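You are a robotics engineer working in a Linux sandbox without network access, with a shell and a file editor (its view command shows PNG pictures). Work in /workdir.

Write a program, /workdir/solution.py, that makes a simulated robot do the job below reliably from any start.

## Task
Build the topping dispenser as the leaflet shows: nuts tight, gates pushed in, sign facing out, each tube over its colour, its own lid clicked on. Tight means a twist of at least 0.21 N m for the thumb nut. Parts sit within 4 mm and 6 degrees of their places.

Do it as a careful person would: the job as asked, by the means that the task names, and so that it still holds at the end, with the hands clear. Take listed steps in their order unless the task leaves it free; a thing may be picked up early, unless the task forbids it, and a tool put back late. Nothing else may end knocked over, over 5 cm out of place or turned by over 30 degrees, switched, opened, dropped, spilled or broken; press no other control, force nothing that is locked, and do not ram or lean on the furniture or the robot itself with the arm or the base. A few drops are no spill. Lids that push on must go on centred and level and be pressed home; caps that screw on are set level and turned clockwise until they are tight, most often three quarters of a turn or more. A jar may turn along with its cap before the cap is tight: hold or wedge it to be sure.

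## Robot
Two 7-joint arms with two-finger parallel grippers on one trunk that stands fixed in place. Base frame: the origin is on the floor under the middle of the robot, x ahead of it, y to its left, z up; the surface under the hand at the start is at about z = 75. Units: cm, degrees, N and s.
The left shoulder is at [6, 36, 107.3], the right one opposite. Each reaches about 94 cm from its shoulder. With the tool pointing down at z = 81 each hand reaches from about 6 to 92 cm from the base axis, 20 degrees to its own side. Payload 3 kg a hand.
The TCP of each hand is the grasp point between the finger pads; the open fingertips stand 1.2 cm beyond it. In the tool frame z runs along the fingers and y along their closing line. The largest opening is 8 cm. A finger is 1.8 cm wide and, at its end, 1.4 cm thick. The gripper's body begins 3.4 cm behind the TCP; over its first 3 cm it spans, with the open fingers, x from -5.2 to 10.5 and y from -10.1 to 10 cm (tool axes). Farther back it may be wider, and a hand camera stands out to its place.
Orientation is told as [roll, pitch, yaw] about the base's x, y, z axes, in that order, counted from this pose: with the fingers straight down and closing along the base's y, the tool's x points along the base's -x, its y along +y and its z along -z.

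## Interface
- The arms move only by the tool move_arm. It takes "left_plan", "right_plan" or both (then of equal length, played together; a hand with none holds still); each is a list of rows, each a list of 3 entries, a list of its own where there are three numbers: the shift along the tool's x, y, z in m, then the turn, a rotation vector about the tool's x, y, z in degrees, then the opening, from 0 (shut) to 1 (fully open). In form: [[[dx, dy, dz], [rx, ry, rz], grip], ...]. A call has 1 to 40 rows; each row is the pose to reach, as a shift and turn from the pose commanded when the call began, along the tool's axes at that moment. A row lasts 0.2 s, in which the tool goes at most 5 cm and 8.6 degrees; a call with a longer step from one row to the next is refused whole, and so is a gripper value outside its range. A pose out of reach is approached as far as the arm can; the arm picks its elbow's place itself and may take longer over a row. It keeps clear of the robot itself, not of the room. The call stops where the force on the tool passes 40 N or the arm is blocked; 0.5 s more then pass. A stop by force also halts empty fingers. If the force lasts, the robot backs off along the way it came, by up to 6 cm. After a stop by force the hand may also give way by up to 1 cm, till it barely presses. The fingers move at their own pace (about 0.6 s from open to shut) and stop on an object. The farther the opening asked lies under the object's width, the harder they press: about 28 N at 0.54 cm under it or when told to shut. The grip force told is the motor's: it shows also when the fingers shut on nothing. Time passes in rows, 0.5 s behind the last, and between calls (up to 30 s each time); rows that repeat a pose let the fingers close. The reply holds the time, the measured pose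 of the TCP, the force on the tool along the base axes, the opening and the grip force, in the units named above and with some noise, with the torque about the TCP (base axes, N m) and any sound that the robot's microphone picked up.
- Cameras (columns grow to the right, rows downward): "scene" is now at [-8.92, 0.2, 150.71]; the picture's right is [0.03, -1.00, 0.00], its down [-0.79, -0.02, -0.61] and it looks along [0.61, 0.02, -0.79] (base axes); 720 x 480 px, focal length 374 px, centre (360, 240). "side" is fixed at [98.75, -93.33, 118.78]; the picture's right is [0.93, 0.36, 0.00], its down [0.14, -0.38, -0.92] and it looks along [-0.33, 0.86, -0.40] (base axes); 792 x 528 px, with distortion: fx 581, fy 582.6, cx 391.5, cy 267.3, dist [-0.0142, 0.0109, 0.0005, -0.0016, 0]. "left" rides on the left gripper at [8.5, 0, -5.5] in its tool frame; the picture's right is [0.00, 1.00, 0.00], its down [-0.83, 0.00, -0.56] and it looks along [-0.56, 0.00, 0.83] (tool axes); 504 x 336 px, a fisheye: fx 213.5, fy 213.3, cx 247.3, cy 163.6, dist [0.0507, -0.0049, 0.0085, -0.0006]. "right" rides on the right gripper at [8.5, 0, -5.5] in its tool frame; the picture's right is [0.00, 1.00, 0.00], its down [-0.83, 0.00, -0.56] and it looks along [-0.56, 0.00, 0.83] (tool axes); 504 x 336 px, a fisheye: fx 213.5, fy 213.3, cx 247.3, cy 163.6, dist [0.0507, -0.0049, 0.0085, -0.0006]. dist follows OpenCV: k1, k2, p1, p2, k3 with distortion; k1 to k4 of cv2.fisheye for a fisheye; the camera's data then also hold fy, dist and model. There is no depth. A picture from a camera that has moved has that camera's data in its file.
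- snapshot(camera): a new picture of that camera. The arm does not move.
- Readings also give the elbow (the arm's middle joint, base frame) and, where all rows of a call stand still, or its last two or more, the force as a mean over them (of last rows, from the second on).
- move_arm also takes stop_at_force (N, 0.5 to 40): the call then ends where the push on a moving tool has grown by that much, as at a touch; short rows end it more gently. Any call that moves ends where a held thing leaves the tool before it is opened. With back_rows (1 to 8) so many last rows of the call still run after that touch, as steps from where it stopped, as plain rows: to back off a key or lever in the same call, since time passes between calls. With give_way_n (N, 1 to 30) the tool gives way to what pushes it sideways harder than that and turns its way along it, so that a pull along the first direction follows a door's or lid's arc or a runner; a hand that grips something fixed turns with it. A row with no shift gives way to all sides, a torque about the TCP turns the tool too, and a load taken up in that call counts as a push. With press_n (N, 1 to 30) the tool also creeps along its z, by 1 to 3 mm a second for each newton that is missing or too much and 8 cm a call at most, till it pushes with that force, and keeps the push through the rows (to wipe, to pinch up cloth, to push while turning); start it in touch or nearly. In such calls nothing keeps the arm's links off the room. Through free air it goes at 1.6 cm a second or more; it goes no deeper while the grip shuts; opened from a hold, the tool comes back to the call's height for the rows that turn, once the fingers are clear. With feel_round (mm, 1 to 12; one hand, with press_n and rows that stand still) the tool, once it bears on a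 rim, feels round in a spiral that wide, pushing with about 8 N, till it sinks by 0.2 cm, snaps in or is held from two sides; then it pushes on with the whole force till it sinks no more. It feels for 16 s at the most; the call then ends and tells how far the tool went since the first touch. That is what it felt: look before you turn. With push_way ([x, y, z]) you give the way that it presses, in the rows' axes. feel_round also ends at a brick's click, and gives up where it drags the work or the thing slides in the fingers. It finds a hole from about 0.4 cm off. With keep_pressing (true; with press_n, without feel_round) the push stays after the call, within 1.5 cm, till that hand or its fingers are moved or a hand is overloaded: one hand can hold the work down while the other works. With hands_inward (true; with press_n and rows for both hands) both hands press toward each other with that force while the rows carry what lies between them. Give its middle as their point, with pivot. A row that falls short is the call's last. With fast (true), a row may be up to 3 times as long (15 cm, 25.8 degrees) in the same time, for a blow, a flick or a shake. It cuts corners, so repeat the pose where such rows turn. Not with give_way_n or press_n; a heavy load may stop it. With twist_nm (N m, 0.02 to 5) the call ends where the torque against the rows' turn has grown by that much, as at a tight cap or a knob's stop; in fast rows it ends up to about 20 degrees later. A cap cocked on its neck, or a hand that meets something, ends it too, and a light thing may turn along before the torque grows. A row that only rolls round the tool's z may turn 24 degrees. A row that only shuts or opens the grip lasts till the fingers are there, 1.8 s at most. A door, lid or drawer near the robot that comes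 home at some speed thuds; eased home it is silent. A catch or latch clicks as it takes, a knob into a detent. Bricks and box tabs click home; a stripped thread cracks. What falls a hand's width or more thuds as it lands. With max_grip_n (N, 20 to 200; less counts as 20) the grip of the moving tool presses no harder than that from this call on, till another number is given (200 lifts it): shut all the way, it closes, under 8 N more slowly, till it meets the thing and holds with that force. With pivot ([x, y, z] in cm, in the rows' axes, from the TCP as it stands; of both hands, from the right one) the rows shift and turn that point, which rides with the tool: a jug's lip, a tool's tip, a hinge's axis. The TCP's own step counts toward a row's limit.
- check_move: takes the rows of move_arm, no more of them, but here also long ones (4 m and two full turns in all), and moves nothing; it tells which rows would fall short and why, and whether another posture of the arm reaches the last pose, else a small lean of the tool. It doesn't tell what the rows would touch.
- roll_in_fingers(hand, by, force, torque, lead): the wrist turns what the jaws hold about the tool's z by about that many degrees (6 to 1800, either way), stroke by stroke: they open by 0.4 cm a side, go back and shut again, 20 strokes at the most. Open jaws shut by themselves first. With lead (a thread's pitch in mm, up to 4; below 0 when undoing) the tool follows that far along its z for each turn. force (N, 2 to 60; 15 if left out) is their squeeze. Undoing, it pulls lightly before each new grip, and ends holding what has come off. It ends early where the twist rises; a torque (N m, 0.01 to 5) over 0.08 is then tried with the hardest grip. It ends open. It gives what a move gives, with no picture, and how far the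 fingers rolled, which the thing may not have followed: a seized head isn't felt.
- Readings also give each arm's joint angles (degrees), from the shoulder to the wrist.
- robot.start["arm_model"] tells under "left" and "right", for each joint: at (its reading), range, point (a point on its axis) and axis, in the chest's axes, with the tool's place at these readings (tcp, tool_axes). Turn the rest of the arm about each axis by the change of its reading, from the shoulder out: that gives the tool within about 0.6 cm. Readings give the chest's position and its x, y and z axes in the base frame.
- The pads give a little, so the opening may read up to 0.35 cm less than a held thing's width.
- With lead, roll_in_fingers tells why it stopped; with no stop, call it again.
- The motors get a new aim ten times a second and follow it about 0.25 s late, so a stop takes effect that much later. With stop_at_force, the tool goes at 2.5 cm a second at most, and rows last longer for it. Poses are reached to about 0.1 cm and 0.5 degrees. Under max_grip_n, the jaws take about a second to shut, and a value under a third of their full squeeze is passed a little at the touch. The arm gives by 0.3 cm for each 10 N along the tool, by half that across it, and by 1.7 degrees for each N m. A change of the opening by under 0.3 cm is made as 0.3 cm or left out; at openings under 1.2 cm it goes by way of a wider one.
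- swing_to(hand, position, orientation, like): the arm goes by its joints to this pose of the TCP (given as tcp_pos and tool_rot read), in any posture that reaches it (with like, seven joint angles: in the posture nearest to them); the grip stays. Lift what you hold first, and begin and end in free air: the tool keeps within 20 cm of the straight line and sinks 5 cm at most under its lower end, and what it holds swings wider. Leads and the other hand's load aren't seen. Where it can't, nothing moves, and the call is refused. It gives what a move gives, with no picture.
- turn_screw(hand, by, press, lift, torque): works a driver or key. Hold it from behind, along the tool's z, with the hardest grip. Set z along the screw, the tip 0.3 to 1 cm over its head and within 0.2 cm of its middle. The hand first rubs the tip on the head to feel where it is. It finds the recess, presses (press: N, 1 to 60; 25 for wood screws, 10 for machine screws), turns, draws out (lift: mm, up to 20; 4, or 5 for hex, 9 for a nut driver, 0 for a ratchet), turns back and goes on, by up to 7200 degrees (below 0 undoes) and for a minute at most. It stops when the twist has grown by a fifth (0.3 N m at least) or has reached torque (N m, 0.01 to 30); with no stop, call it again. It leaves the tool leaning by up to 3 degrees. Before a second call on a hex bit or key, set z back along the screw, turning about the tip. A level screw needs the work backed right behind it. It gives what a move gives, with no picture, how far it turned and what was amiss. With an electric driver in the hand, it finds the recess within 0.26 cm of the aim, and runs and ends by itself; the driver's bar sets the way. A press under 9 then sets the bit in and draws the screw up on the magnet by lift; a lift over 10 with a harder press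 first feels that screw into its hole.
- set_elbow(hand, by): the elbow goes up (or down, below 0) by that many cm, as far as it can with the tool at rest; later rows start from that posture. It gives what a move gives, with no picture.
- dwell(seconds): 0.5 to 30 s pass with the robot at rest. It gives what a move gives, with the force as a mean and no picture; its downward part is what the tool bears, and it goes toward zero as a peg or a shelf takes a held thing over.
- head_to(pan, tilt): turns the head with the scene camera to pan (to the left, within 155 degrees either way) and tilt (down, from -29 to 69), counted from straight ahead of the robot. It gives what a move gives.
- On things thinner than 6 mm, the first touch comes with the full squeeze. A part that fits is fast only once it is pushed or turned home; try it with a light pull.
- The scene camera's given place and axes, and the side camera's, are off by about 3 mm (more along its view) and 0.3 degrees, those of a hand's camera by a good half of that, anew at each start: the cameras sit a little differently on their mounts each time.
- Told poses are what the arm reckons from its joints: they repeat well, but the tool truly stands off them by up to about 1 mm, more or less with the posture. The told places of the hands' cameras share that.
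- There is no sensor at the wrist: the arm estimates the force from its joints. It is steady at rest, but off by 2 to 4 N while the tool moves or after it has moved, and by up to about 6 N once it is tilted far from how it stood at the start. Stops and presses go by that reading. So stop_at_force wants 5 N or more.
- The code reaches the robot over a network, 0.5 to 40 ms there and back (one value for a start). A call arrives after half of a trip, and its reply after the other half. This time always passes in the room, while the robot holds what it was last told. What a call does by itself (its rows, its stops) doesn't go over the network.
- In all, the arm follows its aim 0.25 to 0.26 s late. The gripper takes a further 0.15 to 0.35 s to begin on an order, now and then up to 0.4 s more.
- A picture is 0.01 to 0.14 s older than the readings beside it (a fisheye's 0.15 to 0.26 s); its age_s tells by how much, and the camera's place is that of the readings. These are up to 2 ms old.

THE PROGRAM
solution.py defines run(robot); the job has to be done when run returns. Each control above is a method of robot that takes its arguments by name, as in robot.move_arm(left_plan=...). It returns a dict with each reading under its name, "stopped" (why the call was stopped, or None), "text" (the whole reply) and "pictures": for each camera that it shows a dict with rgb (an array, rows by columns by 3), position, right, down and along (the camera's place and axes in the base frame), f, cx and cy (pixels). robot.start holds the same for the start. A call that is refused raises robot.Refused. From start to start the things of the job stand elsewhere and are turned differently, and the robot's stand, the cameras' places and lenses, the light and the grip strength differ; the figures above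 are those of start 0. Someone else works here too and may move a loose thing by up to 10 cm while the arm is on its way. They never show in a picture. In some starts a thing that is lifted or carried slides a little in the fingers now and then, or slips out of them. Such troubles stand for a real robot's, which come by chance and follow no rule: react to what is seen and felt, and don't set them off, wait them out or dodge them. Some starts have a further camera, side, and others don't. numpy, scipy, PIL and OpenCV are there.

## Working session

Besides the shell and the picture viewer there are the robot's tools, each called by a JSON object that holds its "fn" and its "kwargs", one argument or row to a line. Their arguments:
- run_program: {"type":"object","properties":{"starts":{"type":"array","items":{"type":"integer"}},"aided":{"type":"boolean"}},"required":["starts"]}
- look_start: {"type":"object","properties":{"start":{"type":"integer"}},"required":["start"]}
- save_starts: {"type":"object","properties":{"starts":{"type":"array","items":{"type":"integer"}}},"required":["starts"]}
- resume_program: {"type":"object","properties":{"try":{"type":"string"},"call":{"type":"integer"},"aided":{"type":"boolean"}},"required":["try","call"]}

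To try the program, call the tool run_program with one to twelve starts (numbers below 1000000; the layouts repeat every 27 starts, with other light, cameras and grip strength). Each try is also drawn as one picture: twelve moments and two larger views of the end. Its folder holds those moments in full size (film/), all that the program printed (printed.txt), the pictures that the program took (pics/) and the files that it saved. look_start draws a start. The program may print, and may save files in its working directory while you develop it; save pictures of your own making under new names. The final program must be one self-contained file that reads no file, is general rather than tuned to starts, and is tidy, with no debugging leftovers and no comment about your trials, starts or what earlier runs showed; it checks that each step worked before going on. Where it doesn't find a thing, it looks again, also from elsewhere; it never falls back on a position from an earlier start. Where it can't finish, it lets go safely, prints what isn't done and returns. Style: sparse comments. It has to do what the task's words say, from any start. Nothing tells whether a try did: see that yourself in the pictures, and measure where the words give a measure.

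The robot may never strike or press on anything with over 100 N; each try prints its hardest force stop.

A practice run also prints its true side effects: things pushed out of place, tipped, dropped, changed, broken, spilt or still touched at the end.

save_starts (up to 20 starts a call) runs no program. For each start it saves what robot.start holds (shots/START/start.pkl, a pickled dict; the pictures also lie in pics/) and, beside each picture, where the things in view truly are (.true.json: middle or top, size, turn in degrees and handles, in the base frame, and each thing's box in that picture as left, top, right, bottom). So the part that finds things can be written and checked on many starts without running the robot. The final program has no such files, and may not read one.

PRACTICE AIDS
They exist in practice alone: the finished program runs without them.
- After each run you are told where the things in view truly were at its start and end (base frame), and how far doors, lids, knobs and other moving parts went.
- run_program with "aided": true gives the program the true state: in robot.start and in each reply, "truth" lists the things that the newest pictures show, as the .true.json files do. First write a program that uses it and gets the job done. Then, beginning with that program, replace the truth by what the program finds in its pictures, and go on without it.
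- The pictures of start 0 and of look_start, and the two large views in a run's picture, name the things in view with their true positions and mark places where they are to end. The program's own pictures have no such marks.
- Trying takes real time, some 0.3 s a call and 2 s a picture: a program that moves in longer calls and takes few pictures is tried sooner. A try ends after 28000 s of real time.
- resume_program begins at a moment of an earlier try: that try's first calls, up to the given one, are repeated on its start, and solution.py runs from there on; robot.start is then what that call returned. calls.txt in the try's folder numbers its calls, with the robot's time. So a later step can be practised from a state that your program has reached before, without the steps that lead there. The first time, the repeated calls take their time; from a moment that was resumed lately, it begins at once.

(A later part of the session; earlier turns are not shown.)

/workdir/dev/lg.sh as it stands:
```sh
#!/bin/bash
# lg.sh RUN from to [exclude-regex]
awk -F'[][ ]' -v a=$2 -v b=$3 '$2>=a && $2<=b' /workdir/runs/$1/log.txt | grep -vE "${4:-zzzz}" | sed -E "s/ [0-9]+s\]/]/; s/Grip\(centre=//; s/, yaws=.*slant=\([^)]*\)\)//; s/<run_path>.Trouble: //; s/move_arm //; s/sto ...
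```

```bash
cd /workdir && W=210 dev/lg.sh 047_start159 552 745 | head -150
```

```text
[552] seated [-0.23 -0.14 0.29 0.05 0.22 0.63] 0.48
[552] STEP 14 slide gate
[552] take slide gate (68.21 30.20 75.00|-68.9 t0.0) left (0, -2.9, 2.0), width=2.8 lean 10 3.12
[554] refit slide gate (68.23 30.18 75.00|-68.9 t0.0) [ 0.02 -0.02 0. 0. 0. -0.01] 0.53
[555] {stop: 14} left [65.54, 29.19, 81.1] F [-0.7, -1.8, 0.1] gap 7.99 stops so far: 2, the hardest at 40 N
[556] refit slide gate (68.25 30.21 75.00|-68.7 t0.0) [0.02 0.04 0. 0. 0. 0.26] 0.53
[557] {max_grip_n: 200} left [65.54, 29.19, 81.1] F [-0.7, -1.8, 0.3] gap 4.40 stops so far: 2, the hardest at 40 N
[558] {stop: 14} left [65.56, 29.13, 79.58] F [-1.7, -2.0, -0.3] gap 4.40 stops so far: 2, the hardest at 40 N
[559] {stop: 6} left [65.5, 29.16, 76.99] F [-0.3, -1.6, 0.3] gap 4.40 stops so far: 2, the hardest at 40 N
[561] {max_grip_n: 20} left [65.57, 29.18, 76.98] F [-1.2, -1.4, -0.1] gap 2.81 stops so far: 2, the hardest at 40 N
[561] gripped 2.81 18.5 [-1.2 -1.4 -0.1] [ 0.02 0.02 -0.02 -0.05 -0.13 0.39]
[562] carry [2, 4, 6, 8, 8, 9, 9, 9, 9, 9, 9, 9, 9, 9, 9, 9, 10, 11, 11, 11, 11, 11, 11, 11, 11, 11, 11, 11, 11, 14, 14, 14, 14, 15, 15] 
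[565] {max_grip_n: 200} right [46.11, -36.97, 112.06] F [-0.2, 0.1, -3.8] gap 1.51 stops so far: 2, the hardest at 40 N
[565] brace right (-7.81 0.70 15.38|180.0 t135.0) [ 0.03 0.71 -0.71]
[569] {stop: 6} right [62.32, -3.91, 90.41] F [-0.3, 3.6, -0.9] gap 1.51 stops so far: 2, the hardest at 40 N | stopped in row 7 (right hand): the force on the tool changed by as much as was asked; the commande
[570] {press_n: 29, keep_pressing: True, push_way: [0.71, -0.0, 0.71]} right [62.32, -3.93, 90.39] F [-6.0, 2.2, 29.0] gap 1.51 stops so far: 2, the hardest at 40 N
[570] braced [-0.01 0. 0.01 0.5 -0.09 -0.24] [-6. 2.2 29. ]
[572] hold [-0.01 -0. ] 0.51 SLID [-0.04 0. 0.03 -0. -1.75 -0. ] 0.62 SLID [ 0.02 -0. -0. 0.15 -1.6 -0.09] 0.55 SLID [-0.08 0. 0.05 0.09 -1.91 -0.1 ] 0.49 SLID [ 0.05 -0.03 2.77 0.44 6.77 -0.01] 0.25 gap 2.81
[574] hold [0.12 0. ] 0.53 gap 2.81
[575] {max_grip_n: 200, stop: 12} left [71.95, 11.32, 88.15] F [-0.4, -2.9, 0.2] gap 2.81 stops so far: 2, the hardest at 40 N
[577] {stop: 25} left [71.17, 11.24, 88.29] F [0.1, -2.2, -0.5] gap 2.81 stops so far: 2, the hardest at 40 N
[577] shove 4.96 [-0.05 -0.05 0.05 0.05] [ 0.1 -2.2 -0.5] [-5.9 2.4 29.1]
[578] {stop: 25} left [71.01, 11.34, 88.3] F [4.6, -2.1, -0.5] gap 2.81 stops so far: 2, the hardest at 40 N
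[578] shove 4.71 [ 0.07 -0.16 0.04 -0.45] [ 4.6 -2.1 -0.5] [-6.5 1.4 29.2]
[579] {stop: 25} left [70.92, 11.3, 88.49] F [13.1, -1.9, 1.6] gap 2.81 stops so far: 2, the hardest at 40 N
[579] shove 4.46 [ 0.02 -0.32 0.23 -0.35] [13.1 -1.9 1.6] [-6.6 2.1 29.1]
[580] {stop: 25} left [70.8, 11.35, 88.66] F [23.8, -2.5, 6.3] gap 2.81 stops so far: 2, the hardest at 40 N
[580] shove 4.21 [ 0.05 -0.45 0.39 -0.55] [23.8 -2.5 6.3] [-7.3 1.9 29.7]
[584] hold [-0.02 0. ] 0.58 gap 2.81
[586] hold [0.01 0.01] 0.49 SLID [0.08 0. 0.11 0. 2.81 0. ] 0.61 SLID [ 0.43 -0.01 -0.04 0.4 3.37 -0.15] 0.51 SLID [-0.78 0.05 0.86 -0.37 -7.17 -0.32] 0.26 SLID [ 0.51 -0.03 2.54 0.41 6.75 -0.08] 0.24 gap 2.81
[587] {max_grip_n: 200, stop: 12} left [72.05, 11.28, 88.32] F [-0.5, -2.4, -0.4] gap 2.81 stops so far: 2, the hardest at 40 N
[589] {stop: 25} left [71.08, 11.2, 88.38] F [0.1, -1.8, -0.2] gap 2.81 stops so far: 2, the hardest at 40 N
[589] shove 4.91 [-0.07 0.01 0.06 0.03] [ 0.1 -1.8 -0.2] [-5.2 2.5 28.3]
[590] {stop: 25} left [70.94, 11.33, 88.32] F [2.6, -3.1, -0.2] gap 2.81 stops so far: 2, the hardest at 40 N
[590] shove 4.66 [ 0.04 -0.1 -0.01 -0.07] [ 2.6 -3.1 -0.2] [-6.2 2.2 28.8]
[591] {stop: 25} left [70.9, 11.41, 88.5] F [11.0, -3.8, 1.0] gap 2.81 stops so far: 2, the hardest at 40 N
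[591] shove 4.41 [ 0.1 -0.33 0.15 -0.57] [11. -3.8 1. ] [-6.5 2.1 29.2]
[592] {stop: 25} left [70.75, 11.38, 88.72] F [19.9, -2.8, 4.3] gap 2.81 stops so far: 2, the hardest at 40 N
[592] shove 4.16 [ 0.09 -0.42 0.38 -0.27] [19.9 -2.8 4.3] [-7. 2. 29.4]
[596] hold [ 0.08 -0.01] 0.63 SLID [ 0.06 -0.01 0.14 0. 2.1 0. ] 0.64 SLID [ 0.16 -0.02 -0.07 0.54 -0.06 0.09] 0.50 SLID [ 0.34 0.01 2.4 -0.03 5.29 -0.04] 0.30 SLID [ 0.27 0. 2.47 0.1 5.11 -0.06] 0.29 gap 2.81
[598] hold [-0.02 0.01] 0.75 gap 2.81
[598] refit valve body (62.96 11.59 83.40|88.3 t0.0) [0.18 0.05 0. 0. 0. 0.14] 0.33
[599] {max_grip_n: 200, stop: 12} left [72.25, 11.38, 88.15] F [-1.2, -1.9, -0.9] gap 2.81 stops so far: 2, the hardest at 40 N
[603] {stop: 25} left [71.36, 11.32, 88.13] F [-0.4, -2.0, -1.2] gap 2.81 stops so far: 2, the hardest at 40 N
[603] shove 4.94 [-0.02 -0.06 -0.02 -0.37] [-0.4 -2. -1.2] [-5.5 2.3 28.5]
[604] {stop: 25} left [71.03, 11.37, 88.16] F [-0.7, -1.7, -0.2] gap 2.81 stops so far: 2, the hardest at 40 N
[604] shove 4.69 [0.02 0.04 0.03 0.13] [-0.7 -1.7 -0.2] [-5.5 2.4 28.5]
[605] {stop: 25} left [70.9, 11.38, 88.18] F [1.6, -2.1, 0.4] gap 2.81 stops so far: 2, the hardest at 40 N
[605] shove 4.44 [ 0.03 -0.09 0.04 -0.17] [ 1.6 -2.1 0.4] [-5.5 1.8 29. ]
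[606] {stop: 25} left [70.83, 11.42, 88.27] F [12.2, -2.9, 1.1] gap 2.81 stops so far: 2, the hardest at 40 N
[606] shove 4.19 [ 0.05 -0.28 0.12 -0.37] [12.2 -2.9 1.1] [-6.3 2.2 29.1]
[607] {stop: 25} left [70.7, 11.4, 88.51] F [21.0, -2.1, 4.6] gap 2.81 stops so far: 2, the hardest at 40 N
[607] shove 3.94 [ 0.03 -0.41 0.35 -0.57] [21. -2.1 4.6] [-6.9 1.8 29.5]
[608] {stop: 25} left [70.21, 11.47, 88.34] F [25.7, -3.1, 7.3] gap 2.81 stops so far: 2, the hardest at 40 N
[608] shove 3.67 [ 0.07 -0.18 0.19 -0.27] [25.7 -3.1 7.3] [-7.3 2. 29.3]
[609] {stop: 25} left [69.43, 11.35, 88.06] F [21.5, -3.6, 6.7] gap 2.81 stops so far: 2, the hardest at 40 N
[609] shove 3.20 [-0.03 0.16 -0.06 0.33] [21.5 -3.6 6.7] [-7.1 1.9 29.2]
[610] {stop: 25} left [68.35, 11.27, 87.6] F [0.4, -1.9, 3.4] gap 2.78 stops so far: 2, the hardest at 40 N
[610] shove 2.74 [-0.15 0.81 -0.47 1.33] [ 0.4 -1.9 3.4] [-5.9 2. 28.7]
[611] {stop: 25} left [68.62, 11.44, 87.95] F [-1.6, -2.0, -1.5] gap 2.78 stops so far: 2, the hardest at 40 N
[611] shove 2.28 [ 0.04 0.02 -0.2 -0.27] [-1.6 -2. -1.5] [-6. 2.1 28.6]
[612] {stop: 25} left [68.27, 11.46, 88.07] F [0.8, -2.1, -5.3] gap 2.78 stops so far: 2, the hardest at 40 N
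[612] shove 1.82 [ 0.05 -0.1 -0.09 -0.47] [ 0.8 -2.1 -5.3] [-6.2 2.2 28.8]
[613] {stop: 25} left [67.96, 11.44, 88.26] F [7.3, -1.9, -1.4] gap 2.78 stops so far: 2, the hardest at 40 N
[613] shove 1.35 [-0.03 -0.24 0.12 -0.07] [ 7.3 -1.9 -1.4] [-6.7 1.8 29.2]
[614] {stop: 25} left [67.71, 11.55, 88.65] F [18.5, -3.4, 2.9] gap 2.78 stops so far: 2, the hardest at 40 N
[614] shove 0.89 [ 0.06 -0.47 0.48 -0.67] [18.5 -3.4 2.9] [-6.3 1.7 28.6]
[615] {stop: 25} left [67.01, 11.57, 88.31] F [-0.8, -2.1, -0.9] gap 2.78 stops so far: 3, the hardest at 40 N | stopped in row 9 (right hand): the force on the tool passed its limit at 40 N (the readings are f
[617] {max_grip_n: 200} left [67.17, 11.49, 88.16] F [-1.9, -1.7, -0.4] gap 3.97 stops so far: 3, the hardest at 40 N
[623] {max_grip_n: 200} left [63.36, 3.84, 95.06] F [-0.6, -2.3, -0.3] gap 7.97 stops so far: 3, the hardest at 40 N
[628] refit stand (62.89 3.97 75.00|89.9 t0.0) [-0.41 0.12 0. 0. 0. 1.93] 0.52
[628] refit bridge (62.06 4.05 84.40|90.2 t0.0) [-0.06 0.02 0. 0. 0. 0.09] 0.50
[628] refit valve body (62.08 11.73 83.40|88.9 t0.0) [-0.13 0.02 0. 0. 0. -1.45] 0.41
[628] sticks out [-0.22 -4.33 0. 0. 0. -0.39] 0.03
[629] seated [-0.16 -0.02 -0.07 -0.12 -1.28 0.13] 0.00
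[635] seated [-0.15 -0.02 -0.41 0.03 4.03 0.19] 0.07
[635] TROUBLE the slide gate isnt in its place
[636] {max_grip_n: 200} right [46.02, -37.01, 111.97] F [1.3, 0.9, -2.4] gap 1.51 stops so far: 3, the hardest at 40 N
[642] refit stand (62.84 3.96 75.00|89.9 t0.0) [-0.05 -0.01 0. 0. 0. 0.01] 0.57
[642] refit bridge (62.05 4.05 84.40|90.2 t0.0) [0.04 0.01 0. 0. 0. 0.01] 0.53
[648] searched slide gate [62.86 11.71 87.43] [((62.86 11.71 86.16|90.3 t0.0), 1.0), ((72.08 9.54 79.26|-115.1 t119.0), 0.31)]
[654] searched slide gate [72.71 7.86 76.39] [((71.59 8.45 76.39|152.5 t90.0), 0.45), ((71.63 8.40 76.39|153.3 t90.0), 0.46)]
[660] searched slide gate [72.76 7.83 76.39] [((71.63 8.40 76.39|153.3 t90.0), 0.46), ((71.66 8.40 76.39|153.5 t90.0), 0.42)]
[660] take slide gate (71.66 8.40 76.39|153.5 t90.0) left (0.5, -2.52, 2.4), width=1.35 lean 15 14.28
[662] refit slide gate (71.68 8.45 76.39|153.0 t90.0) [ 0.02 0.05 0. 0. -0. -0.55] 0.57
[663] {stop: 14} left [74.94, 9.61, 81.29] F [-0.6, 0.0, 0.3] gap 7.97 stops so far: 3, the hardest at 40 N
[664] refit slide gate (71.68 8.37 76.39|154.6 t90.0) [ 0.01 -0.08 0. 0. 0. 1.65] 0.57
[665] {max_grip_n: 200} left [74.95, 9.6, 81.35] F [-0.6, -1.1, 0.1] gap 2.94 stops so far: 3, the hardest at 40 N
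[666] {stop: 14} left [74.92, 9.66, 79.89] F [-0.7, -0.5, 0.4] gap 2.94 stops so far: 3, the hardest at 40 N
[667] {stop: 6} left [74.93, 9.58, 76.83] F [-0.3, -1.6, 0.7] gap 2.94 stops so far: 3, the hardest at 40 N
[672] {max_grip_n: 20} left [74.93, 9.54, 76.9] F [-1.1, -0.8, -0.1] gap 1.40 stops so far: 3, the hardest at 40 N
[672] gripped 1.40 18.7 [-1.1 -0.8 -0.1] [-0. -0.08 0.01 0.22 0.01 -0.19]
[674] carry [2, 2, 2, 2, 2, 2, 2, 2, 2, 2, 2, 2, 2, 2, 2, 2, 2, 2, 2, 2, 2, 2, 2, 2, 2, 4, 4, 5, 6, 6, 6, 6, 9, 11, 13, 15, 18, 20, 23, 25, 28, 30, 33] 
[676] carry [30, 27, 25, 22, 20, 18, 15, 13, 11, 9, 6, 6, 6, 6, 6, 3, 1, 1, 1, 1, 1, 1, 1, 1, 1, 1] 
[678] hold [-0. 0.02] 0.60 gap 1.40
[679] {stop: 6} left [81.68, 13.74, 78.19] F [-0.7, -0.9, 0.8] gap 1.40 stops so far: 3, the hardest at 40 N
[680] {stop: 6} left [81.68, 13.75, 77.89] F [-1.2, -2.1, 3.7] gap 1.40 stops so far: 3, the hardest at 40 N
[681] {max_grip_n: 200} left [81.67, 13.75, 77.77] F [-0.7, -0.7, 0.4] gap 2.59 stops so far: 3, the hardest at 40 N
[682] take slide gate (79.16 13.88 75.00|90.0 t0.0) left (0, -2.9, 2.0), width=2.8 lean 10 2.41
[684] {max_grip_n: 200} left [82.0, 13.89, 88.36] F [-0.7, -2.5, -1.3] gap 7.99 stops so far: 3, the hardest at 40 N
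[685] refit slide gate (79.22 13.59 75.00|85.7 t0.0) [ 0.06 -0.3 0. -0. -0. -4.34] 0.60
[686] {stop: 14} left [82.09, 13.34, 81.08] F [0.6, -2.7, -1.5] gap 7.99 stops so far: 3, the hardest at 40 N
[687] refit slide gate (79.33 13.56 75.00|85.5 t0.0) [ 0.11 -0.03 0. -0. -0. -0.12] 0.55
[688] {max_grip_n: 200} left [82.09, 13.37, 81.04] F [0.1, -1.8, -1.0] gap 4.37 stops so far: 3, the hardest at 40 N
[689] {stop: 14} left [82.27, 13.31, 79.61] F [-1.0, -1.5, -0.2] gap 4.37 stops so far: 3, the hardest at 40 N
[690] {stop: 6} left [82.21, 13.32, 77.02] F [-0.5, -0.9, -0.1] gap 4.37 stops so far: 3, the hardest at 40 N
[692] {max_grip_n: 20} left [82.2, 13.32, 77.0] F [-0.7, -2.5, -0.9] gap 2.81 stops so far: 3, the hardest at 40 N
[692] gripped 2.81 18.4 [-0.7 -2.5 -0.9] [-0.02 -0.01 -0. -0.27 0.33 -0.19]
[693] carry [0, 0, 4, 8, 11, 12, 15] 
[695] {max_grip_n: 200} right [46.02, -37.02, 111.97] F [0.6, 1.0, -3.2] gap 1.51 stops so far: 3, the hardest at 40 N
[695] brace right (-7.42 0.70 15.39|180.0 t150.0) [ 0. 0.5 -0.87]
[701] settle 0.08 0.04
[702] {stop: 6} right [62.21, -3.47, 90.41] F [0.3, 2.5, -2.1] gap 1.51 stops so far: 3, the hardest at 40 N | stopped in row 9 (right hand): the force on the tool changed by as much as was asked; the commanded
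[703] {press_n: 29, keep_pressing: True, push_way: [0.5, -0.0, 0.87]} right [62.25, -3.46, 90.39] F [-6.7, 1.3, 28.8] gap 1.49 stops so far: 3, the hardest at 40 N
[703] braced [ 0.12 -0. 0. 0.1 -0.09 0.04] [-6.7 1.3 28.8]
[705] hold [0.13 0.01] 0.57 gap 2.81
[707] hold [-0. 0.] 0.62 gap 2.81
[708] {max_grip_n: 200, stop: 12} left [71.74, 11.81, 88.15] F [0.7, -1.8, -0.7] gap 2.81 stops so far: 3, the hardest at 40 N
[711] {stop: 25} left [70.69, 11.81, 88.24] F [-0.3, -2.6, -1.6] gap 2.81 stops so far: 3, the hardest at 40 N
[711] shove 4.93 [ 0.06 0.09 0.05 -0.21] [-0.3 -2.6 -1.6] [-7.4 0.9 29.5]
[712] {stop: 25} left [70.64, 11.71, 88.16] F [1.0, -2.2, -1.2] gap 2.81 stops so far: 3, the hardest at 40 N
[712] shove 4.68 [-0.04 -0.1 -0.01 0.19] [ 1. -2.2 -1.2] [-6.8 1.3 29. ]
[713] {stop: 25} left [70.56, 11.74, 88.29] F [7.3, -2.8, -0.7] gap 2.81 stops so far: 3, the hardest at 40 N
[713] shove 4.43 [-0.01 -0.28 0.1 -0.21] [ 7.3 -2.8 -0.7] [-7.3 1.1 28.9]
[714] {stop: 25} left [70.38, 11.79, 88.6] F [18.1, -3.5, 3.7] gap 2.81 stops so far: 3, the hardest at 40 N
[714] shove 4.18 [ 0.02 -0.36 0.39 -0.51] [18.1 -3.5 3.7] [-7.6 1.2 28.9]
[715] {stop: 25} left [70.2, 11.85, 88.56] F [27.5, -3.5, 7.8] gap 2.81 stops so far: 3, the hardest at 40 N
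[715] shove 3.93 [ 0.06 -0.44 0.35 -0.61] [27.5 -3.5 7.8] [-8.3 1.1 29.6]
[716] {stop: 25} left [69.42, 11.84, 88.05] F [25.7, -1.4, 6.7] gap 2.81 stops so far: 3, the hardest at 40 N
[716] shove 3.67 [ 0.09 0.1 -0.13 -0.01] [25.7 -1.4 6.7] [-7.2 1.2 28.9]
[717] {stop: 25} left [69.01, 11.84, 88.17] F [22.2, 2.0, 7.6] gap 2.81 stops so far: 3, the hardest at 40 N
[717] shove 3.20 [0.11 0.07 0.02 0.49] [22.2 2. 7.6] [-6.8 1.3 28.9]
[718] {stop: 25} left [68.62, 11.74, 88.26] F [23.6, 1.2, 8.3] gap 2.78 stops so far: 3, the hardest at 40 N
[718] shove 2.74 [-0.01 -0.03 0.06 -0.31] [23.6 1.2 8.3] [-7. 1.3 28.6]
[719] {stop: 25} left [67.5, 11.44, 87.64] F [6.7, -2.2, 2.5] gap 2.81 stops so far: 3, the hardest at 40 N
[719] shove 2.28 [-0.27 0.67 -0.48 1.09] [ 6.7 -2.2 2.5] [-6.9 1.6 29.2]
[720] {stop: 25} left [67.45, 11.72, 87.79] F [3.0, -3.6, -4.4] gap 2.81 stops so far: 3, the hardest at 40 N
[720] shove 1.82 [-0.01 0.22 -0.4 -0.11] [ 3. -3.6 -4.4] [-6.8 1.6 28.8]
[721] {stop: 25} left [67.27, 11.75, 88.13] F [6.3, -2.2, -5.9] gap 2.81 stops so far: 3, the hardest at 40 N
[721] shove 1.35 [ 0.03 -0.07 -0.06 -0.21] [ 6.3 -2.2 -5.9] [-6.9 1.5 28.9]
[722] {stop: 25} left [67.08, 11.77, 88.42] F [15.5, -3.4, -3.4] gap 2.81 stops so far: 3, the hardest at 40 N
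[722] shove 0.89 [ 0.02 -0.34 0.23 -0.21] [15.5 -3.4 -3.4] [-7.4 1.2 29.1]
[723] {stop: 25} left [66.66, 11.92, 88.52] F [24.5, -2.0, 0.1] gap 2.81 stops so far: 3, the hardest at 40 N
[723] shove 0.43 [ 0.16 -0.39 0.32 -0.41] [24.5 -2. 0.1] [-11.3 0.2 30. ]
[724] {stop: 25} left [66.11, 11.93, 88.49] F [30.5, 2.1, 4.8] gap 2.78 stops so far: 3, the hardest at 40 N
[724] shove -0.04 [ 0.19 -0.3 0.29 -0.31] [30.5 2.1 4.8] [-12.6 0. 30. ]
[726] {max_grip_n: 200} left [66.31, 11.74, 88.17] F [-0.2, -1.5, -1.1] gap 3.97 stops so far: 3, the hardest at 40 N
[732] {max_grip_n: 200} left [62.82, 4.0, 95.01] F [1.0, -1.9, -1.4] gap 7.97 stops so far: 3, the hardest at 40 N
[737] refit stand (62.35 4.09 75.00|91.9 t0.0) [-0.49 0.13 0. 0. 0. 1.99] 0.49
[737] refit bridge (61.52 4.17 84.40|92.3 t0.0) [-0.04 0.02 0. 0. 0. 0.12] 0.51
```

```bash
cd /workdir && cat src/70_handle.py
```

```text
# ---------------------------------------------------------------- handling parts

SURVEY = [(x, pitch, ys) for x, pitch in ((70, 0), (60, 15), (41, 20)) for ys in ((38, -12), (12, -38))]
NUT_TORQUE, NUT_LEAD = 0.3, 1.25
SCREWING = [(270, squeeze) for squeeze in (20,) * 9 + (30, 40, 50, 60, 60)]
UNSCREWING = [(-270, 60)] * 2
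BRACE_FORCES = (29, 26, 23, 20)
SLOT_TRIES = ((0, 0, 0.4), (0, 0.12, 0.4), (0, -0.1, 0.4), (0.15, 0, 0.45), (-0.15, 0, 0.45), (0, 0, 0.8))  # x, z, lag
IN_HAND = (0.1, 0.03, 0, 0, 0, 0)
SUNK = (0, 0.03, 0.3, 0, 4, 0)
SLID = (0.3, 0.03, 0.3, 1, 4, 0.5)
HOLDS = ((0, IN_HAND, 6, 0), (0, SUNK, 24, 0.1), (0, SLID, 24, 0.17), (1.2, SLID, 24, 0.22), (2.4, SLID, 24, 0.22))
IN_PLACE = (0.12, 0.12, 0, 0, 0, 1)
FIXED = (0.001, 0.001, 0, 0, 0, 0)
CLAMPED = (0.08, 0, 0.4, 0, 2, 0)
IN_SLOT = (0.2, 0.2, 0, 0, 0, 1)
ASKEW = (0.3, 0.3, 0.2, 3, 3, 3)


class Worker:
    """Looks at parts, takes them, puts them down and fits them."""

    def __init__(self, robot):
        self.rig, self.blanks = Rig(robot), []
        self.bench = self.planner = None

    def tour(self, height=107):
        """Takes pictures of the whole table with both hands, from above everything."""
        rig, views = self.rig, {hand: [] for hand in self.rig.hands}
        for hand in rig.hands:
            if self.bench:
                rig.park(hand)
            hand.opening = FULLY_OPEN
        rig.play({hand: between(hand.pose, raised(hand.pose, 108 - hand.pose[2, 3]), 3, 7) for hand in rig.hands})
        for x, pitch, ys in SURVEY:
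            goals = {hand: pointing_down((x, y, height), 0, pitch) for hand, y in zip(rig.hands, ys)}
            rig.play({hand: between(hand.pose, goal, 3.5, 7) + [goal] for hand, goal in goals.items()})
            for hand in rig.hands:
                views[hand].append(rig.look(hand))
        return views

    def refit(self, thing, views, sigma=ON_TABLE, least=POSSIBLE, own_axes=False):
        """Refines a thing's pose and tells whether it was seen where it is expected."""
        kind, parts = thing.kind, [thing]
        if kind is HOLDER:
            kind, parts = self.bench.whole(thing), [thing, *self.bench.riders(thing)]
        look = partial(examine, kind, views=views, others=self.bench.others(*parts), sigma=sigma, own_axes=own_axes)
        seen = max(look(thing.pose, reach=15, starts=100), look(thing.pose, reach=4), key=score_of)
        if sigma is ON_TABLE and apart(thing.pose, seen.pose)[0] > 0.5:
            seen = max(seen, look(seen.pose, reach=15, starts=100), key=score_of)
        log("  refit", thing.kind.name, P(seen.pose), difference(thing.pose, seen.pose), seen.score)  #DEV
        if seen.score < least:
            return False
        self.bench.relocate(thing, seen.pose)
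        thing.score = seen.score
        return True

    def look_round(self, hand, point, closely=False):
        """Views of a point from some sides."""
        views, heights = [], (10, 14, 20, 33) if closely else (20, 33)
        self.rig.make_ready(hand)
        for yaw in (0, -70, 70):
            out = unit((point - hand.shoulder) * (1, 1, 0))
            heading = np.degrees(np.arctan2(out[1], out[0])) + yaw
            for back, pitch, height in itertools.product((0, 6, -8, 12, -16, 20), (0, 20), heights):
                pose = pointing_down((*(point - back * out)[:2], TABLE_Z + height), heading, pitch)
                own = hand.balls(pose, FULLY_OPEN)
                if (hand.slack(pose) > 1 and self.rig.rooms(own, [self.bench.wall, *self.bench.things]).min() > 2
                        and self.rig.route(hand.alone, hand.pose, pose)):
                    self.rig.travel(hand, pose, FULLY_OPEN)
                    views.append(self.rig.look(hand))
                    break
        if not views and apart(hand.pose, hand.rest)[0] > 5:
            self.rig.park(hand)
            return self.look_round(hand, point)
        return views or [self.rig.look(hand)]

    def nearer_hand(self, point):
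        return self.rig.hands[int(point[1] < 0)]

    def find_again(self, thing, astray=()):
        """Looks at a thing's last place, then at likely places round it and all over the table, till it is clearly seen.

        Neighbours that it may have knocked astray are looked for too.
        """
        bench, views, visited, unseen = self.bench, [], [], []
        kind, known = bench.whole(thing), bench.others(thing, *bench.riders(thing), *self.rig.lost, *astray)

        def inspect(guess, closely=False):
            if closely or all(np.linalg.norm(guess.centre - place) > 10 for place in visited):
                visited.append(guess.centre)
                fresh = self.look_round(self.nearer_hand(guess.centre), guess.centre, closely)
                for other in [] if astray else self.unseen_round(guess, fresh, known):
                    known.remove(other)
                    unseen.append(other)
                views.extend(view.without(known) for view in fresh)
            found = bench.best_near(guess, views, known)  #DEV
            log("  searched", kind.name, guess.centre, [(P(each.pose), round(float(each.score), 2)) for each in (guess, found)]); return found  #DEV
            return bench.best_near(guess, views, known)

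        def credit(found):
            return found.score * 0.85 ** sum(np.linalg.norm(found.centre - place) < 2.5 for place in self.blanks)

        def likelihood(found):
            return credit(found) + 0.1 * (np.linalg.norm(found.centre - visited[0]) < 1.5)

        seen = [inspect(Thing(kind, thing.pose))]
        for reach, enough in ((28, CLEAR), (150, SURE)):
            if max(map(credit, seen)) < enough:
                if reach > 28:
                    views.extend(view.without(known) for own in self.tour(110).values() for view in own)
                guesses = bench.guesses(kind, views, known, thing.centre, reach)
                for guess in [each for k, each in enumerate(guesses) if not any(map(each.is_near, guesses[:k]))][:5]:
                    if max(map(credit, seen)) < min(CLEAR, 1.8 * guess.score):
                        seen.append(inspect(guess))
        seen.sort(key=likelihood, reverse=True)
        if seen[0].score < 0.6 and thing.kind in SMALL:
            seen = [inspect(each, True) for k, each in enumerate(seen[:3])
                    if likelihood(each) >= 0.8 * likelihood(seen[0]) and not any(map(each.is_near, seen[:k]))]
        elif thing.kind in LARGE and cdist([seen[0].centre], visited).min() > 10:
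            seen.append(inspect(seen[0]))
        best = max(seen, key=likelihood)
        if best.score < (SURE if astray else np.interp(np.linalg.norm(best.centre - visited[0]), (0.5, 2.5), (FAINT, SEEN))):
            raise Trouble(f"the {kind.name} can't be found")
        bench.relocate(thing, best.pose)
        thing.score = best.score
        self.round_up([other for other in unseen if not best.covers(other)])

    def round_up(self, astray):
        for k, thing in enumerate(astray):
            try:
                self.find_again(thing, astray[k:])
            except Trouble:
                self.blanks.append(thing.centre)

    def neighbours(self, thing, reach):
        return [other for other in self.bench.loose if other is not thing and np.linalg.norm(other.centre - thing.centre) < reach]

    def unseen_round(self, thing, views, known):
        return [other for other in self.neighbours(thing, 12 + thing.kind.shape.radius)
                if other in known and not self.refit(other, views, least=SEEN)]

    def has_gone(self, thing, view):
        """Refines a thing's pose. Tells whether its place is in sight and newly found empty."""
        return (not self.refit(thing, [view], least=SURE)
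                and all(np.linalg.norm(thing.centre - place) > 0.1 for place in self.blanks)
                and view.sees(thing.surface(60), self.bench.blockers(thing)).mean() > 0.5
                and examine(self.bench.whole(thing), thing.pose, [view], self.bench.others(thing)).score < POSSIBLE)

    def measure_stand(self, *hands):
        stand = self.bench.the(STAND)
        views = [view for hand in hands for view in self.look_round(hand, stand.centre)]
        if not self.refit(stand, views, least=SURE):
            self.find_again(stand)
        for bridge in self.bench.every(BRIDGE):
            if bridge.parent:
                self.refit(bridge, views, IN_PLACE)
        return views

    def outmatched(self, thing, view):
        """Whether a picture shows a thing more clearly at another place near by."""
        kind, known = self.bench.whole(thing), self.bench.others(thing, *self.bench.riders(thing))
        return any(guess.score > thing.score + 0.08 and np.linalg.norm(guess.centre - Thing(kind, thing.pose).centre) > 0.7
                   for guess in self.bench.guesses(kind, [view], known, thing.centre, kind.shape.radius + 11))

    def confirm(self, thing, hand):
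        """Looks at a thing from where the hand is. Tells whether it is still about where it was."""
        before, score, view = thing.pose, thing.score, self.rig.look(hand)
        gone = [other for other in self.neighbours(thing, 13) if self.has_gone(other, view)]
        seen = self.refit(thing, [view], least=min(0.6 * score, SEEN))
        seen = seen and sum(map(thing.is_near, self.bench.every(thing.kind))) == 1
        distance, angle = apart(before, thing.pose)
        if not seen or ((thing.score < 0.8 * score or distance > 0.5) and self.outmatched(thing, view)):
            self.find_again(thing)
            if apart(before, thing.pose)[0] < 0.3:
                thing.score = FAINT  # it is there, but hard to see from that side
            return False
        self.round_up(gone)
        return not gone and distance < 0.8 and (angle < 6 or not thing.kind.period)

    def missed(self, hand, thing, how):
        hand.failures.append(hand.pose)
        self.blanks.append(thing.centre)
        self.rig.lost.append(thing)
        raise Trouble(f"{how} the {thing.kind.name}")

    def reach_down(self, hand, thing, goal, step, force):
        if self.rig.move(hand, goal, step, stop_at_force=force) and apart(hand.pose, goal)[0] > 0.25:
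            self.missed(hand, thing, "the fingers met something over")

    def take(self, thing, plan):
        """Takes a thing by the grasp that plan() gives, following it if it has been moved."""
        rig = self.rig
        for _ in range(8):
            grasp = plan()
            if grasp is None and thing.kind in SMALL and self.work_loose(thing):
                continue
            if grasp is None:
                rig.lost.append(thing)
                raise Trouble(f"there is no way to take the {thing.kind.name}")
            hand, tool = grasp.hand, thing.pose @ grasp.take
            log(" take", thing.kind.name, P(thing.pose), hand.name, grasp.grip, "lean %.0f" % lean_of(tool), grasp.cost)  #DEV
            tips = over_table(hand.balls(tool, grasp.grip.width)) + TABLE_Z
            hover = thing.surface()[:, 2].max() + 2.2 - tips
            rig.make_ready(hand)
            above, end = raised(tool, max(hover + 5, TABLE_Z + 12 - tips)), grasp.goal @ inverse(grasp.hold)
            if not (rig.stops(hand, hand.pose, above) and rig.stops(hand, above, raised(end, 6), thing, grasp.hold)):
                log("  no way", bool(rig.stops(hand, hand.pose, above)))  #DEV
                hand.failures.append(tool)
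                continue
            rig.travel(hand, above, FULLY_OPEN)
            if self.confirm(thing, hand):
                self.reach_down(hand, thing, raised(thing.pose @ grasp.take, hover), 0.5, 14)
                if self.confirm(thing, hand):
                    break
        else:
            self.missed(hand, thing, "the camera can't make out")
        if thing.kind is HOLDER and self.planner.holder_home is None:
            self.planner.holder_home = thing.pose
        tool = thing.pose @ grasp.take
        rig.set_jaws(hand, grasp.grip.width + grasp.grip.play)
        self.reach_down(hand, thing, raised(tool, hover - 1.5), 0.5, 14)
        self.reach_down(hand, thing, tool, 0.35, 6)
        rig.settle_at(hand, tool)
        rig.set_jaws(hand, 0, GENTLE if thing.kind in SMALL else FIRM)
        log("  gripped", hand.gap, hand.reading("grasp_force"), hand.reading("contact_force"), difference(tool, hand.pose))  #DEV
        width = grasp.grip.width
        if not (0.3 if grasp.grip.rough else max(width - 0.5, 0.2 * width)) < hand.gap < width + 0.3:
            rig.set_jaws(hand, max(hand.gap + 0.6, grasp.grip.width + grasp.grip.play))
            self.missed(hand, thing, "the fingers didn't shut well on")
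        miss = difference(np.eye(4), inverse(hand.pose) @ tool) * (1, 0, 1, 0, 1, 0)
        hand.load, hand.hold = thing, nudged(np.eye(4), miss) @ grasp.hold
        hand.grip = replace(grasp.grip, width=min(width, hand.gap + 0.3))
        rig.move(hand, raised(tool, 2), 0.6)
        return grasp

    def check_hold(self, hand, view):
        """Measures how the load lies in the fingers."""
        options = []
        for sag, sigma, reach, doubt in HOLDS:
            guess = shift(*-sag * hand.pose[2, :3]) @ hand.hold
            hold, score = fit(hand.load.kind.shape, guess, [view.in_tool_frame()], sigma, (), reach,
                              inverse(guess)[:3, 3], 12 * reach)
            options.append((score - (doubt or min(apart(hand.hold, hold)[0] ** 2 * 4, 0.12)), hold))
        hold = max(options, key=lambda option: option[0])[1]
        log("  hold", difference(hand.hold, options[0][1])[:2], options[0][0], *([] if hold is options[0][1] else [x for s, h in options[1:] for x in ("SLID", difference(hand.hold, h), s)]), "gap", hand.gap)  #DEV
        hand.hold = hold
        self.bench.relocate(hand.load, hand.pose @ hold)

    def release(self, hand):
        hand.load = None
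        self.rig.set_jaws(hand, hand.gap + 0.2 + min(hand.grip.play, 1))
        self.rig.move(hand, raised(hand.pose, 4), 0.8)

    def put_down(self, hand, goal):
        rig, thing = self.rig, hand.load
        rig.travel(hand, raised(goal @ inverse(hand.hold), 3))
        self.check_hold(hand, rig.look(hand))
        tool = goal @ inverse(hand.hold)
        if not rig.move(hand, raised(tool, 0.4), 0.4, stop_at_force=6):
            rig.move(hand, raised(tool, -0.1), 0.15, stop_at_force=6)
        if hand.pose[2, 3] > tool[2, 3] + 0.8:
            raise Trouble(f"something is in the way under the {thing.kind.name}")
        self.release(hand)
        self.bench.relocate(thing, thing.kind.settled(goal))

    def set_aside(self, hand):
        if hand.load:
            self.put_down(hand, self.planner.parking(hand))

    def lower_load(self, hand):
        """Lets the load down on whatever is under it."""
        if hand.load:
            self.rig.move(hand, raised(hand.pose, TABLE_Z - hand.load.surface()[:, 2].min()), 0.3, stop_at_force=6)
            self.release(hand)

    def relay(self, thing, plan):
        grasp = self.take(thing, plan)
< truncated lines 281-304 >
...lf.clear_away(other, reserved)
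                return True
        return False

    def nudge(self, thing, stroke):
        """Slides a part with the shut fingertips and sees where it has got to."""
        rig, hand, before = self.rig, stroke.hand, thing.centre
        log(" nudge", thing.kind.name, P(thing.pose), hand.name, P(stroke.tool), stroke.way, stroke.pressing, stroke.cost)  #DEV
        hover = thing.surface()[:, 2].max() + 4 - stroke.tool[2, 3]
        hand.failures.append(stroke.tool)
        rig.make_ready(hand)
        rig.travel(hand, raised(stroke.tool, hover + 4), FULLY_OPEN)
        if self.confirm(thing, hand):
            tool = shift(*thing.centre - before) @ stroke.tool
            rig.set_jaws(hand, 0)
            self.reach_down(hand, thing, raised(tool, 0.6 * stroke.pressing), 0.5, 8)
            if stroke.pressing:
                rig.move(hand, raised(tool, -0.8), 0.1, stop_at_force=6)
            start = raised(hand.pose, -0.15 * stroke.pressing)
            rig.play({hand: [start] * 2 + between(start, shift(*stroke.way) @ start, 0.4, 5)}, stop_at_force=22)
            rig.move(hand, raised(hand.pose, hover), 0.5, stop_at_force=25)
            self.bench.relocate(thing, shift(*(hand.pose - start)[:2, 3]) @ thing.pose)
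            self.find_again(thing)

    def aim(self, hand, seat):
        """Brings the load to the mouth of its seat, looking at both on the way."""
        rig, parent, views = self.rig, seat.parent, []
        for height in (6, 1.5):
            rig.move(hand, seat.hover(hand, height))
            views.append(rig.look(hand))
            self.check_hold(hand, views[-1])
            if (views[-1].sees(parent.surface(100), self.bench.blockers(parent)).mean() > 0.25
                    and not self.refit(parent, views, FIXED if parent.kind is STAND else IN_PLACE, FAINT)):
                raise Trouble(f"the {parent.kind.name} isn't where it was")
        near, mouth = [seat.pose(seat.depth + short) @ inverse(hand.hold) for short in (0.8, 0.4)]
        if rig.move(hand, near, 0.5, max_grip_n=FIRM, stop_at_force=12) and apart(hand.pose, near)[0] > 0.3:
            raise Trouble(f"the {hand.load.kind.name} has met something before its seat")
        rig.settle_at(hand, mouth, apply(hand.hold, hand.load.kind.leads), seat.way)

    def shortfall(self, hand, seat):
        return (seat.pose() - hand.load.pose)[:3, 3] @ seat.way

    def slide_in(self, hand, seat):
        """Lowers the load into its seat, feeling round where it catches and pushing where it is tight, and lets go."""
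        rig, home, mouth = self.rig, max(seat.stiff + 0.2, seat.depth / 6), max(seat.depth - 0.22, 0.2)
        rig.travel(hand, seat.hover(hand))
        for _ in range(3):
            self.aim(hand, seat)
            rig.move(hand, seat.pose(-0.3) @ inverse(hand.hold), 0.15, stop_at_force=7)
            log("  short", self.shortfall(hand, seat))  #DEV
            if self.shortfall(hand, seat) > mouth:
                before = hand.pose  #DEV
                rig.play({hand: [hand.pose] * 3}, press_n=12, feel_round=3,
                         push_way=(seat.way @ hand.pose[:3, :3]).tolist())
                log("  felt", self.shortfall(hand, seat), difference(np.eye(4), inverse(before) @ hand.pose))  #DEV
            if home < self.shortfall(hand, seat) < mouth:
                rig.move(hand, seat.pose(-1) @ inverse(hand.hold), 0.15, stop_at_force=22)
                log("  pushed", self.shortfall(hand, seat))  #DEV
            short = self.shortfall(hand, seat)
            if short < home:
                return self.release(hand)
            rig.move(hand, shift(*seat.way * (short - seat.depth - 1.5)) @ hand.pose, 0.4)
        raise Trouble(f"the {hand.load.kind.name} doesn't go home")

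    def bear_down(self, hand):
        for force in BRACE_FORCES:
            if not self.bears_down(hand):
                self.rig.play({hand: [hand.pose] * 8}, press_n=force, keep_pressing=True, push_way=(-hand.pose[2, :3]).tolist())
        if not self.bears_down(hand):
            raise Trouble("the other hand doesn't bear on the stand")

    def bears_down(self, hand):
        return hand.reading("contact_force")[2] > 12

    @contextlib.contextmanager
    def held_down(self, hand, seat):
        """Has the other hand hold the stand down, as it would tip under a push from the front.

        At the end the load is either let go in its slot or drawn clear of it.
        """
        rig, helper = self.rig, self.rig.other(hand)
        rig.park(helper)
        rig.travel(hand, seat.hover(hand))
        rig.set_jaws(helper, BRACE_GAP)
        tool = next((tool for tool in self.planner.braces(helper, seat, hand.hold, 0.7)
                     if rig.route(helper.alone, helper.pose, raised(tool, 2))), None)
        if tool is None:
            hand.failures.append(seat.pose() @ inverse(hand.hold))
            raise Trouble("the other hand can't hold the stand")
        log("  brace", helper.name, P(inverse(self.bench.the(STAND).pose) @ tool), tool[:3, 2])  #DEV
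        rig.travel(helper, raised(tool, 2))
        rig.settle_at(helper, raised(tool, 0.4))
        try:
            rig.move(helper, raised(tool, -0.4), 0.1, stop_at_force=6)
            self.bear_down(helper)
            log("  braced", difference(tool, helper.pose), helper.reading("contact_force"))  #DEV
            yield
        finally:
            if hand.load and self.shortfall(hand, seat) < seat.depth - 1.5:
                self.release(hand)
            elif hand.load and self.shortfall(hand, seat) < seat.depth + 1:
                rig.move(hand, seat.pose(seat.depth + 1.5) @ inverse(hand.hold), 0.2)
            rig.move(helper, raised(tool, 2.5), 0.4)

    def shove(self, hand, seat, lag):
        """Pushes the load home in short steps that each correct its line, unless it lags at the mouth."""
        self.bear_down(self.rig.other(hand))
        commanded, mouth, start = hand.pose, seat.depth - 0.6, self.shortfall(hand, seat)
        for short in np.r_[np.arange(start - 0.5, mouth - 0.5, -0.25), spread(-0.5, min(start, mouth - 0.3), 0.5)[-2::-1]]:
            goal = seat.pose(short) @ inverse(hand.hold)
            commanded = commanded @ inverse(hand.pose) @ goal
            if self.rig.move(hand, goal, 0.13, stop_at_force=25):
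                commanded = hand.pose
                break
            log("  shove", short, difference(np.eye(4), inverse(seat.pose(short)) @ hand.load.pose)[:4], hand.reading("contact_force"), self.rig.other(hand).reading("contact_force"))  #DEV
            if (hand.reading("contact_force") @ seat.way < -30 or self.shortfall(hand, seat) > max(short + lag, mouth)
                    or not self.bears_down(self.rig.other(hand))):
                break
        eased = seat.pose(max(self.shortfall(hand, seat) + 0.2, -0.2)) @ inverse(hand.hold)
        self.rig.move(hand, hand.pose @ inverse(commanded) @ eased, 0.3)

    def push_in(self, hand, seat):
        """Pushes the load into a slot that grips it, trying at several places of the mouth, and lets go."""
        with self.held_down(hand, seat):
            for x, z, lag in SLOT_TRIES:
                slot = replace(seat, offset=seat.offset @ shift(x, 0, z))
                self.aim(hand, slot)
                self.shove(hand, slot, lag)
                if self.shortfall(hand, slot) < seat.depth - 1.5:
                    return
                self.rig.move(hand, slot.pose(seat.depth + 1.5) @ inverse(hand.hold), 0.2)
            raise Trouble(f"the {hand.load.kind.name} has missed its slot")

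    def push_home(self, thing, grasp, seat):
        """Takes hold of a part again and pushes on while it is seen to stick out of its slot."""
        rig, hand = self.rig, grasp.hand
        for _ in range(3):
            views = [rig.look(hand), *self.measure_stand(hand)]
            self.refit(seat.parent, views, IN_PLACE, SURE)
            short = self.sticking_out(thing, seat, views)
            if short < 0.25:
                return
            thing.pose, hand.hold, hand.grip = seat.pose(short), grasp.hold, grasp.grip
            tool = thing.pose @ inverse(hand.hold)
            rig.set_jaws(hand, hand.grip.width + hand.grip.play)
            with self.held_down(hand, seat):
                rig.move(hand, raised(tool, 4), 1)
                self.reach_down(hand, thing, tool, 0.5, 8)
                rig.set_jaws(hand, 0)
                hand.load = thing
                self.shove(hand, seat, 0.8)

    def sticking_out(self, thing, seat, views):
        seen = max((examine(thing.kind, seat.pose(short), views, self.bench.others(thing), IN_SLOT, reach=9, starts=30)
                    for short in np.linspace(0, seat.depth, 11)), key=score_of)
        log("  sticks out", difference(np.eye(4), inverse(seat.pose()) @ seen.pose), seen.score)  #DEV
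        return (seat.pose() - seen.pose)[:3, 3] @ seat.way if seen.score > SEEN else 0

    def come_over(self, point, opening):
        """Brings the handier hand over a point, pointing down, with its last joint in the middle of its range."""
        tool = pointing_down(point)
        hand = max(self.rig.hands, key=lambda each: 10 * min(each.slack(tool), 4) + each.side * point[1]
                   - apart(each.pose, tool)[0] / 3)
        tool = tool @ turn(z=hand.side * (hand.posture(tool)[0][6] + 45))
        self.rig.make_ready(hand)
        self.rig.travel(hand, raised(tool, 3), opening)
        return hand, tool

    def roll(self, hand, tool, angle, squeeze):
        """Winds the wrist back and rolls a nut by one stroke, clear of the joint's limits. Tells whether it is tight."""
        rig, tool = self.rig, raised(tool, hand.pose[2, 3] - tool[2, 3])
        start = -hand.side * (hand.posture(hand.pose)[0][6] + 45)
        path = [tool @ turn(z=part) for part in np.linspace(start, -angle / 2, int(abs(start + angle / 2) / 8) + 2)]
        rig.play({hand: path + path[-1:]})
        rig.raise_elbow(hand, 2)
        reply = rig.call("roll_in_fingers", hand=hand.name, by=angle, force=squeeze, lead=np.sign(angle) * NUT_LEAD,
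                         torque=NUT_TORQUE if angle > 0 else 3 * NUT_TORQUE)
        log("  rolled", hand.reading("joint angles"))  #DEV
        hand.opening = hand.gap
        return "torque asked for" in (reply["stopped"] or "")

    def screw(self, nut, strokes):
        rig = self.rig
        hand, tool = self.come_over(apply(nut.pose, (0, 0, 2.65)), 4.6)
        rig.settle_at(hand, tool)
        tight = any(self.roll(hand, tool, *stroke) for stroke in strokes)
        rig.move(hand, raised(hand.pose, 9), 1.5)
        self.measure_stand(hand)
        return tight

    def tighten(self, nut):
        """Screws a nut down. One that stops short of the bridge is undone a little first."""
        for strokes in (SCREWING, UNSCREWING + SCREWING):
            if self.screw(nut, strokes) and self.touch(apply(nut.pose, (0, 0, NUT_HEIGHT)), 6) < 0.3:
                return
        raise Trouble("the thumb nut doesn't get tight on the bridge")

    def touch(self, point, force):
        """Presses down at a point with the shut fingers. Gives how far over it they stop."""
        rig = self.rig
        hand, tool = self.come_over(point + FINGERTIP * UP, 0)
        rig.settle_at(hand, raised(tool, 1.5))
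        rig.move(hand, raised(tool, -2.3), 0.1, stop_at_force=force)
        height = hand.pose[2, 3] - tool[2, 3]
        rig.move(hand, raised(tool, 3), 0.5)
        log("  touched", height)  #DEV
        return height

    def click(self, lid):
        for force in (28, 37):
            height = self.touch(apply(lid.pose, (0, 0, 1.4)), force)
            log("  pressed", height, self.rig.heard)  #DEV
            if "snap" in self.rig.heard:
                break
        if height > (0.35 if "snap" in self.rig.heard else 0.15):
            raise Trouble(f"the {lid.kind.name} doesn't click on")

    def fetch(self, thing, target):
        """Takes a thing by a grasp that also suits the site that target(thing) gives, changing its hold if need be."""
        def direct():
            return self.planner.grasp(self.planner.site(thing), target(thing))

        if not direct():
            self.make_room(thing)
            for _ in range(4):
                if not direct():
                    self.relay(thing, lambda: self.planner.stopover(thing, target(thing)))
        return self.take(thing, direct)

    def install(self, things, seat):
        """Fits the handiest of some like parts and returns it."""
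        planner, target = self.planner, partial(self.planner.target, seat=seat)
        grasps = {thing: planner.grasp(planner.site(thing), target(thing)) for thing in things}
        thing = min(list(filter(seat.has_hold_of, things)) or things,
                    key=lambda each: grasps[each].cost if grasps[each] else 2000 - planner.site(each).open())
        if seat.has_hold_of(thing):
            grasp = grasps[thing] or planner.grasp(planner.site(thing), planner.site(thing, seat.pose()))
        else:
            grasp = self.fetch(thing, target)
            (self.push_in if seat.gripping else self.slide_in)(grasp.hand, seat)
        if seat.gripping:
            self.push_home(thing, grasp, seat)
        thing.pose = seat.pose()
        if not self.in_place(thing, grasp.hand, seat.stiff):
            self.rig.lost.append(thing)
            raise Trouble(f"the {thing.kind.name} isn't in its place")
        thing.parent = seat.parent
        return thing

    def in_place(self, thing, hand, proud=0.0):
        """Whether a part is seen where it belongs, from where the hand is or else from round it."""
        for look in (lambda: [self.rig.look(hand)], lambda: self.look_round(hand, thing.centre)):
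            seen = examine(thing.kind, raised(thing.pose, proud / 2), look(), self.bench.others(thing), ASKEW,
                           reach=15, starts=100)
            distance, angle = apart(raised(thing.pose, proud / 2), seen.pose)
            log("  seated", difference(thing.pose, seen.pose), seen.score)  #DEV
            if seen.score > POSSIBLE and distance < 0.5 + proud / 2 and angle < (2.5 if thing.kind in LARGE else 8):
                return True
        return False

    def recover(self):
        """Puts down what the hands still hold after a trouble, and looks for what has got lost or moved."""
        rig = self.rig
        for hand in rig.hands:
            if hand.load:
                self.set_aside(hand)
            elif hand.opening < FULLY_OPEN:
                rig.set_jaws(hand, hand.gap + (hand.opening == 0))
                if hand.pose[2, 3] < 104 and hand.slack(raised(hand.pose, 4)) > 0:
                    with contextlib.suppress(Trouble):
                        rig.move(hand, raised(hand.pose, 4), 1)
        self.measure_stand(self.nearer_hand(self.bench.the(STAND).centre))
        while rig.lost:
            self.find_again(rig.lost[-1])
            rig.lost.pop()
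```

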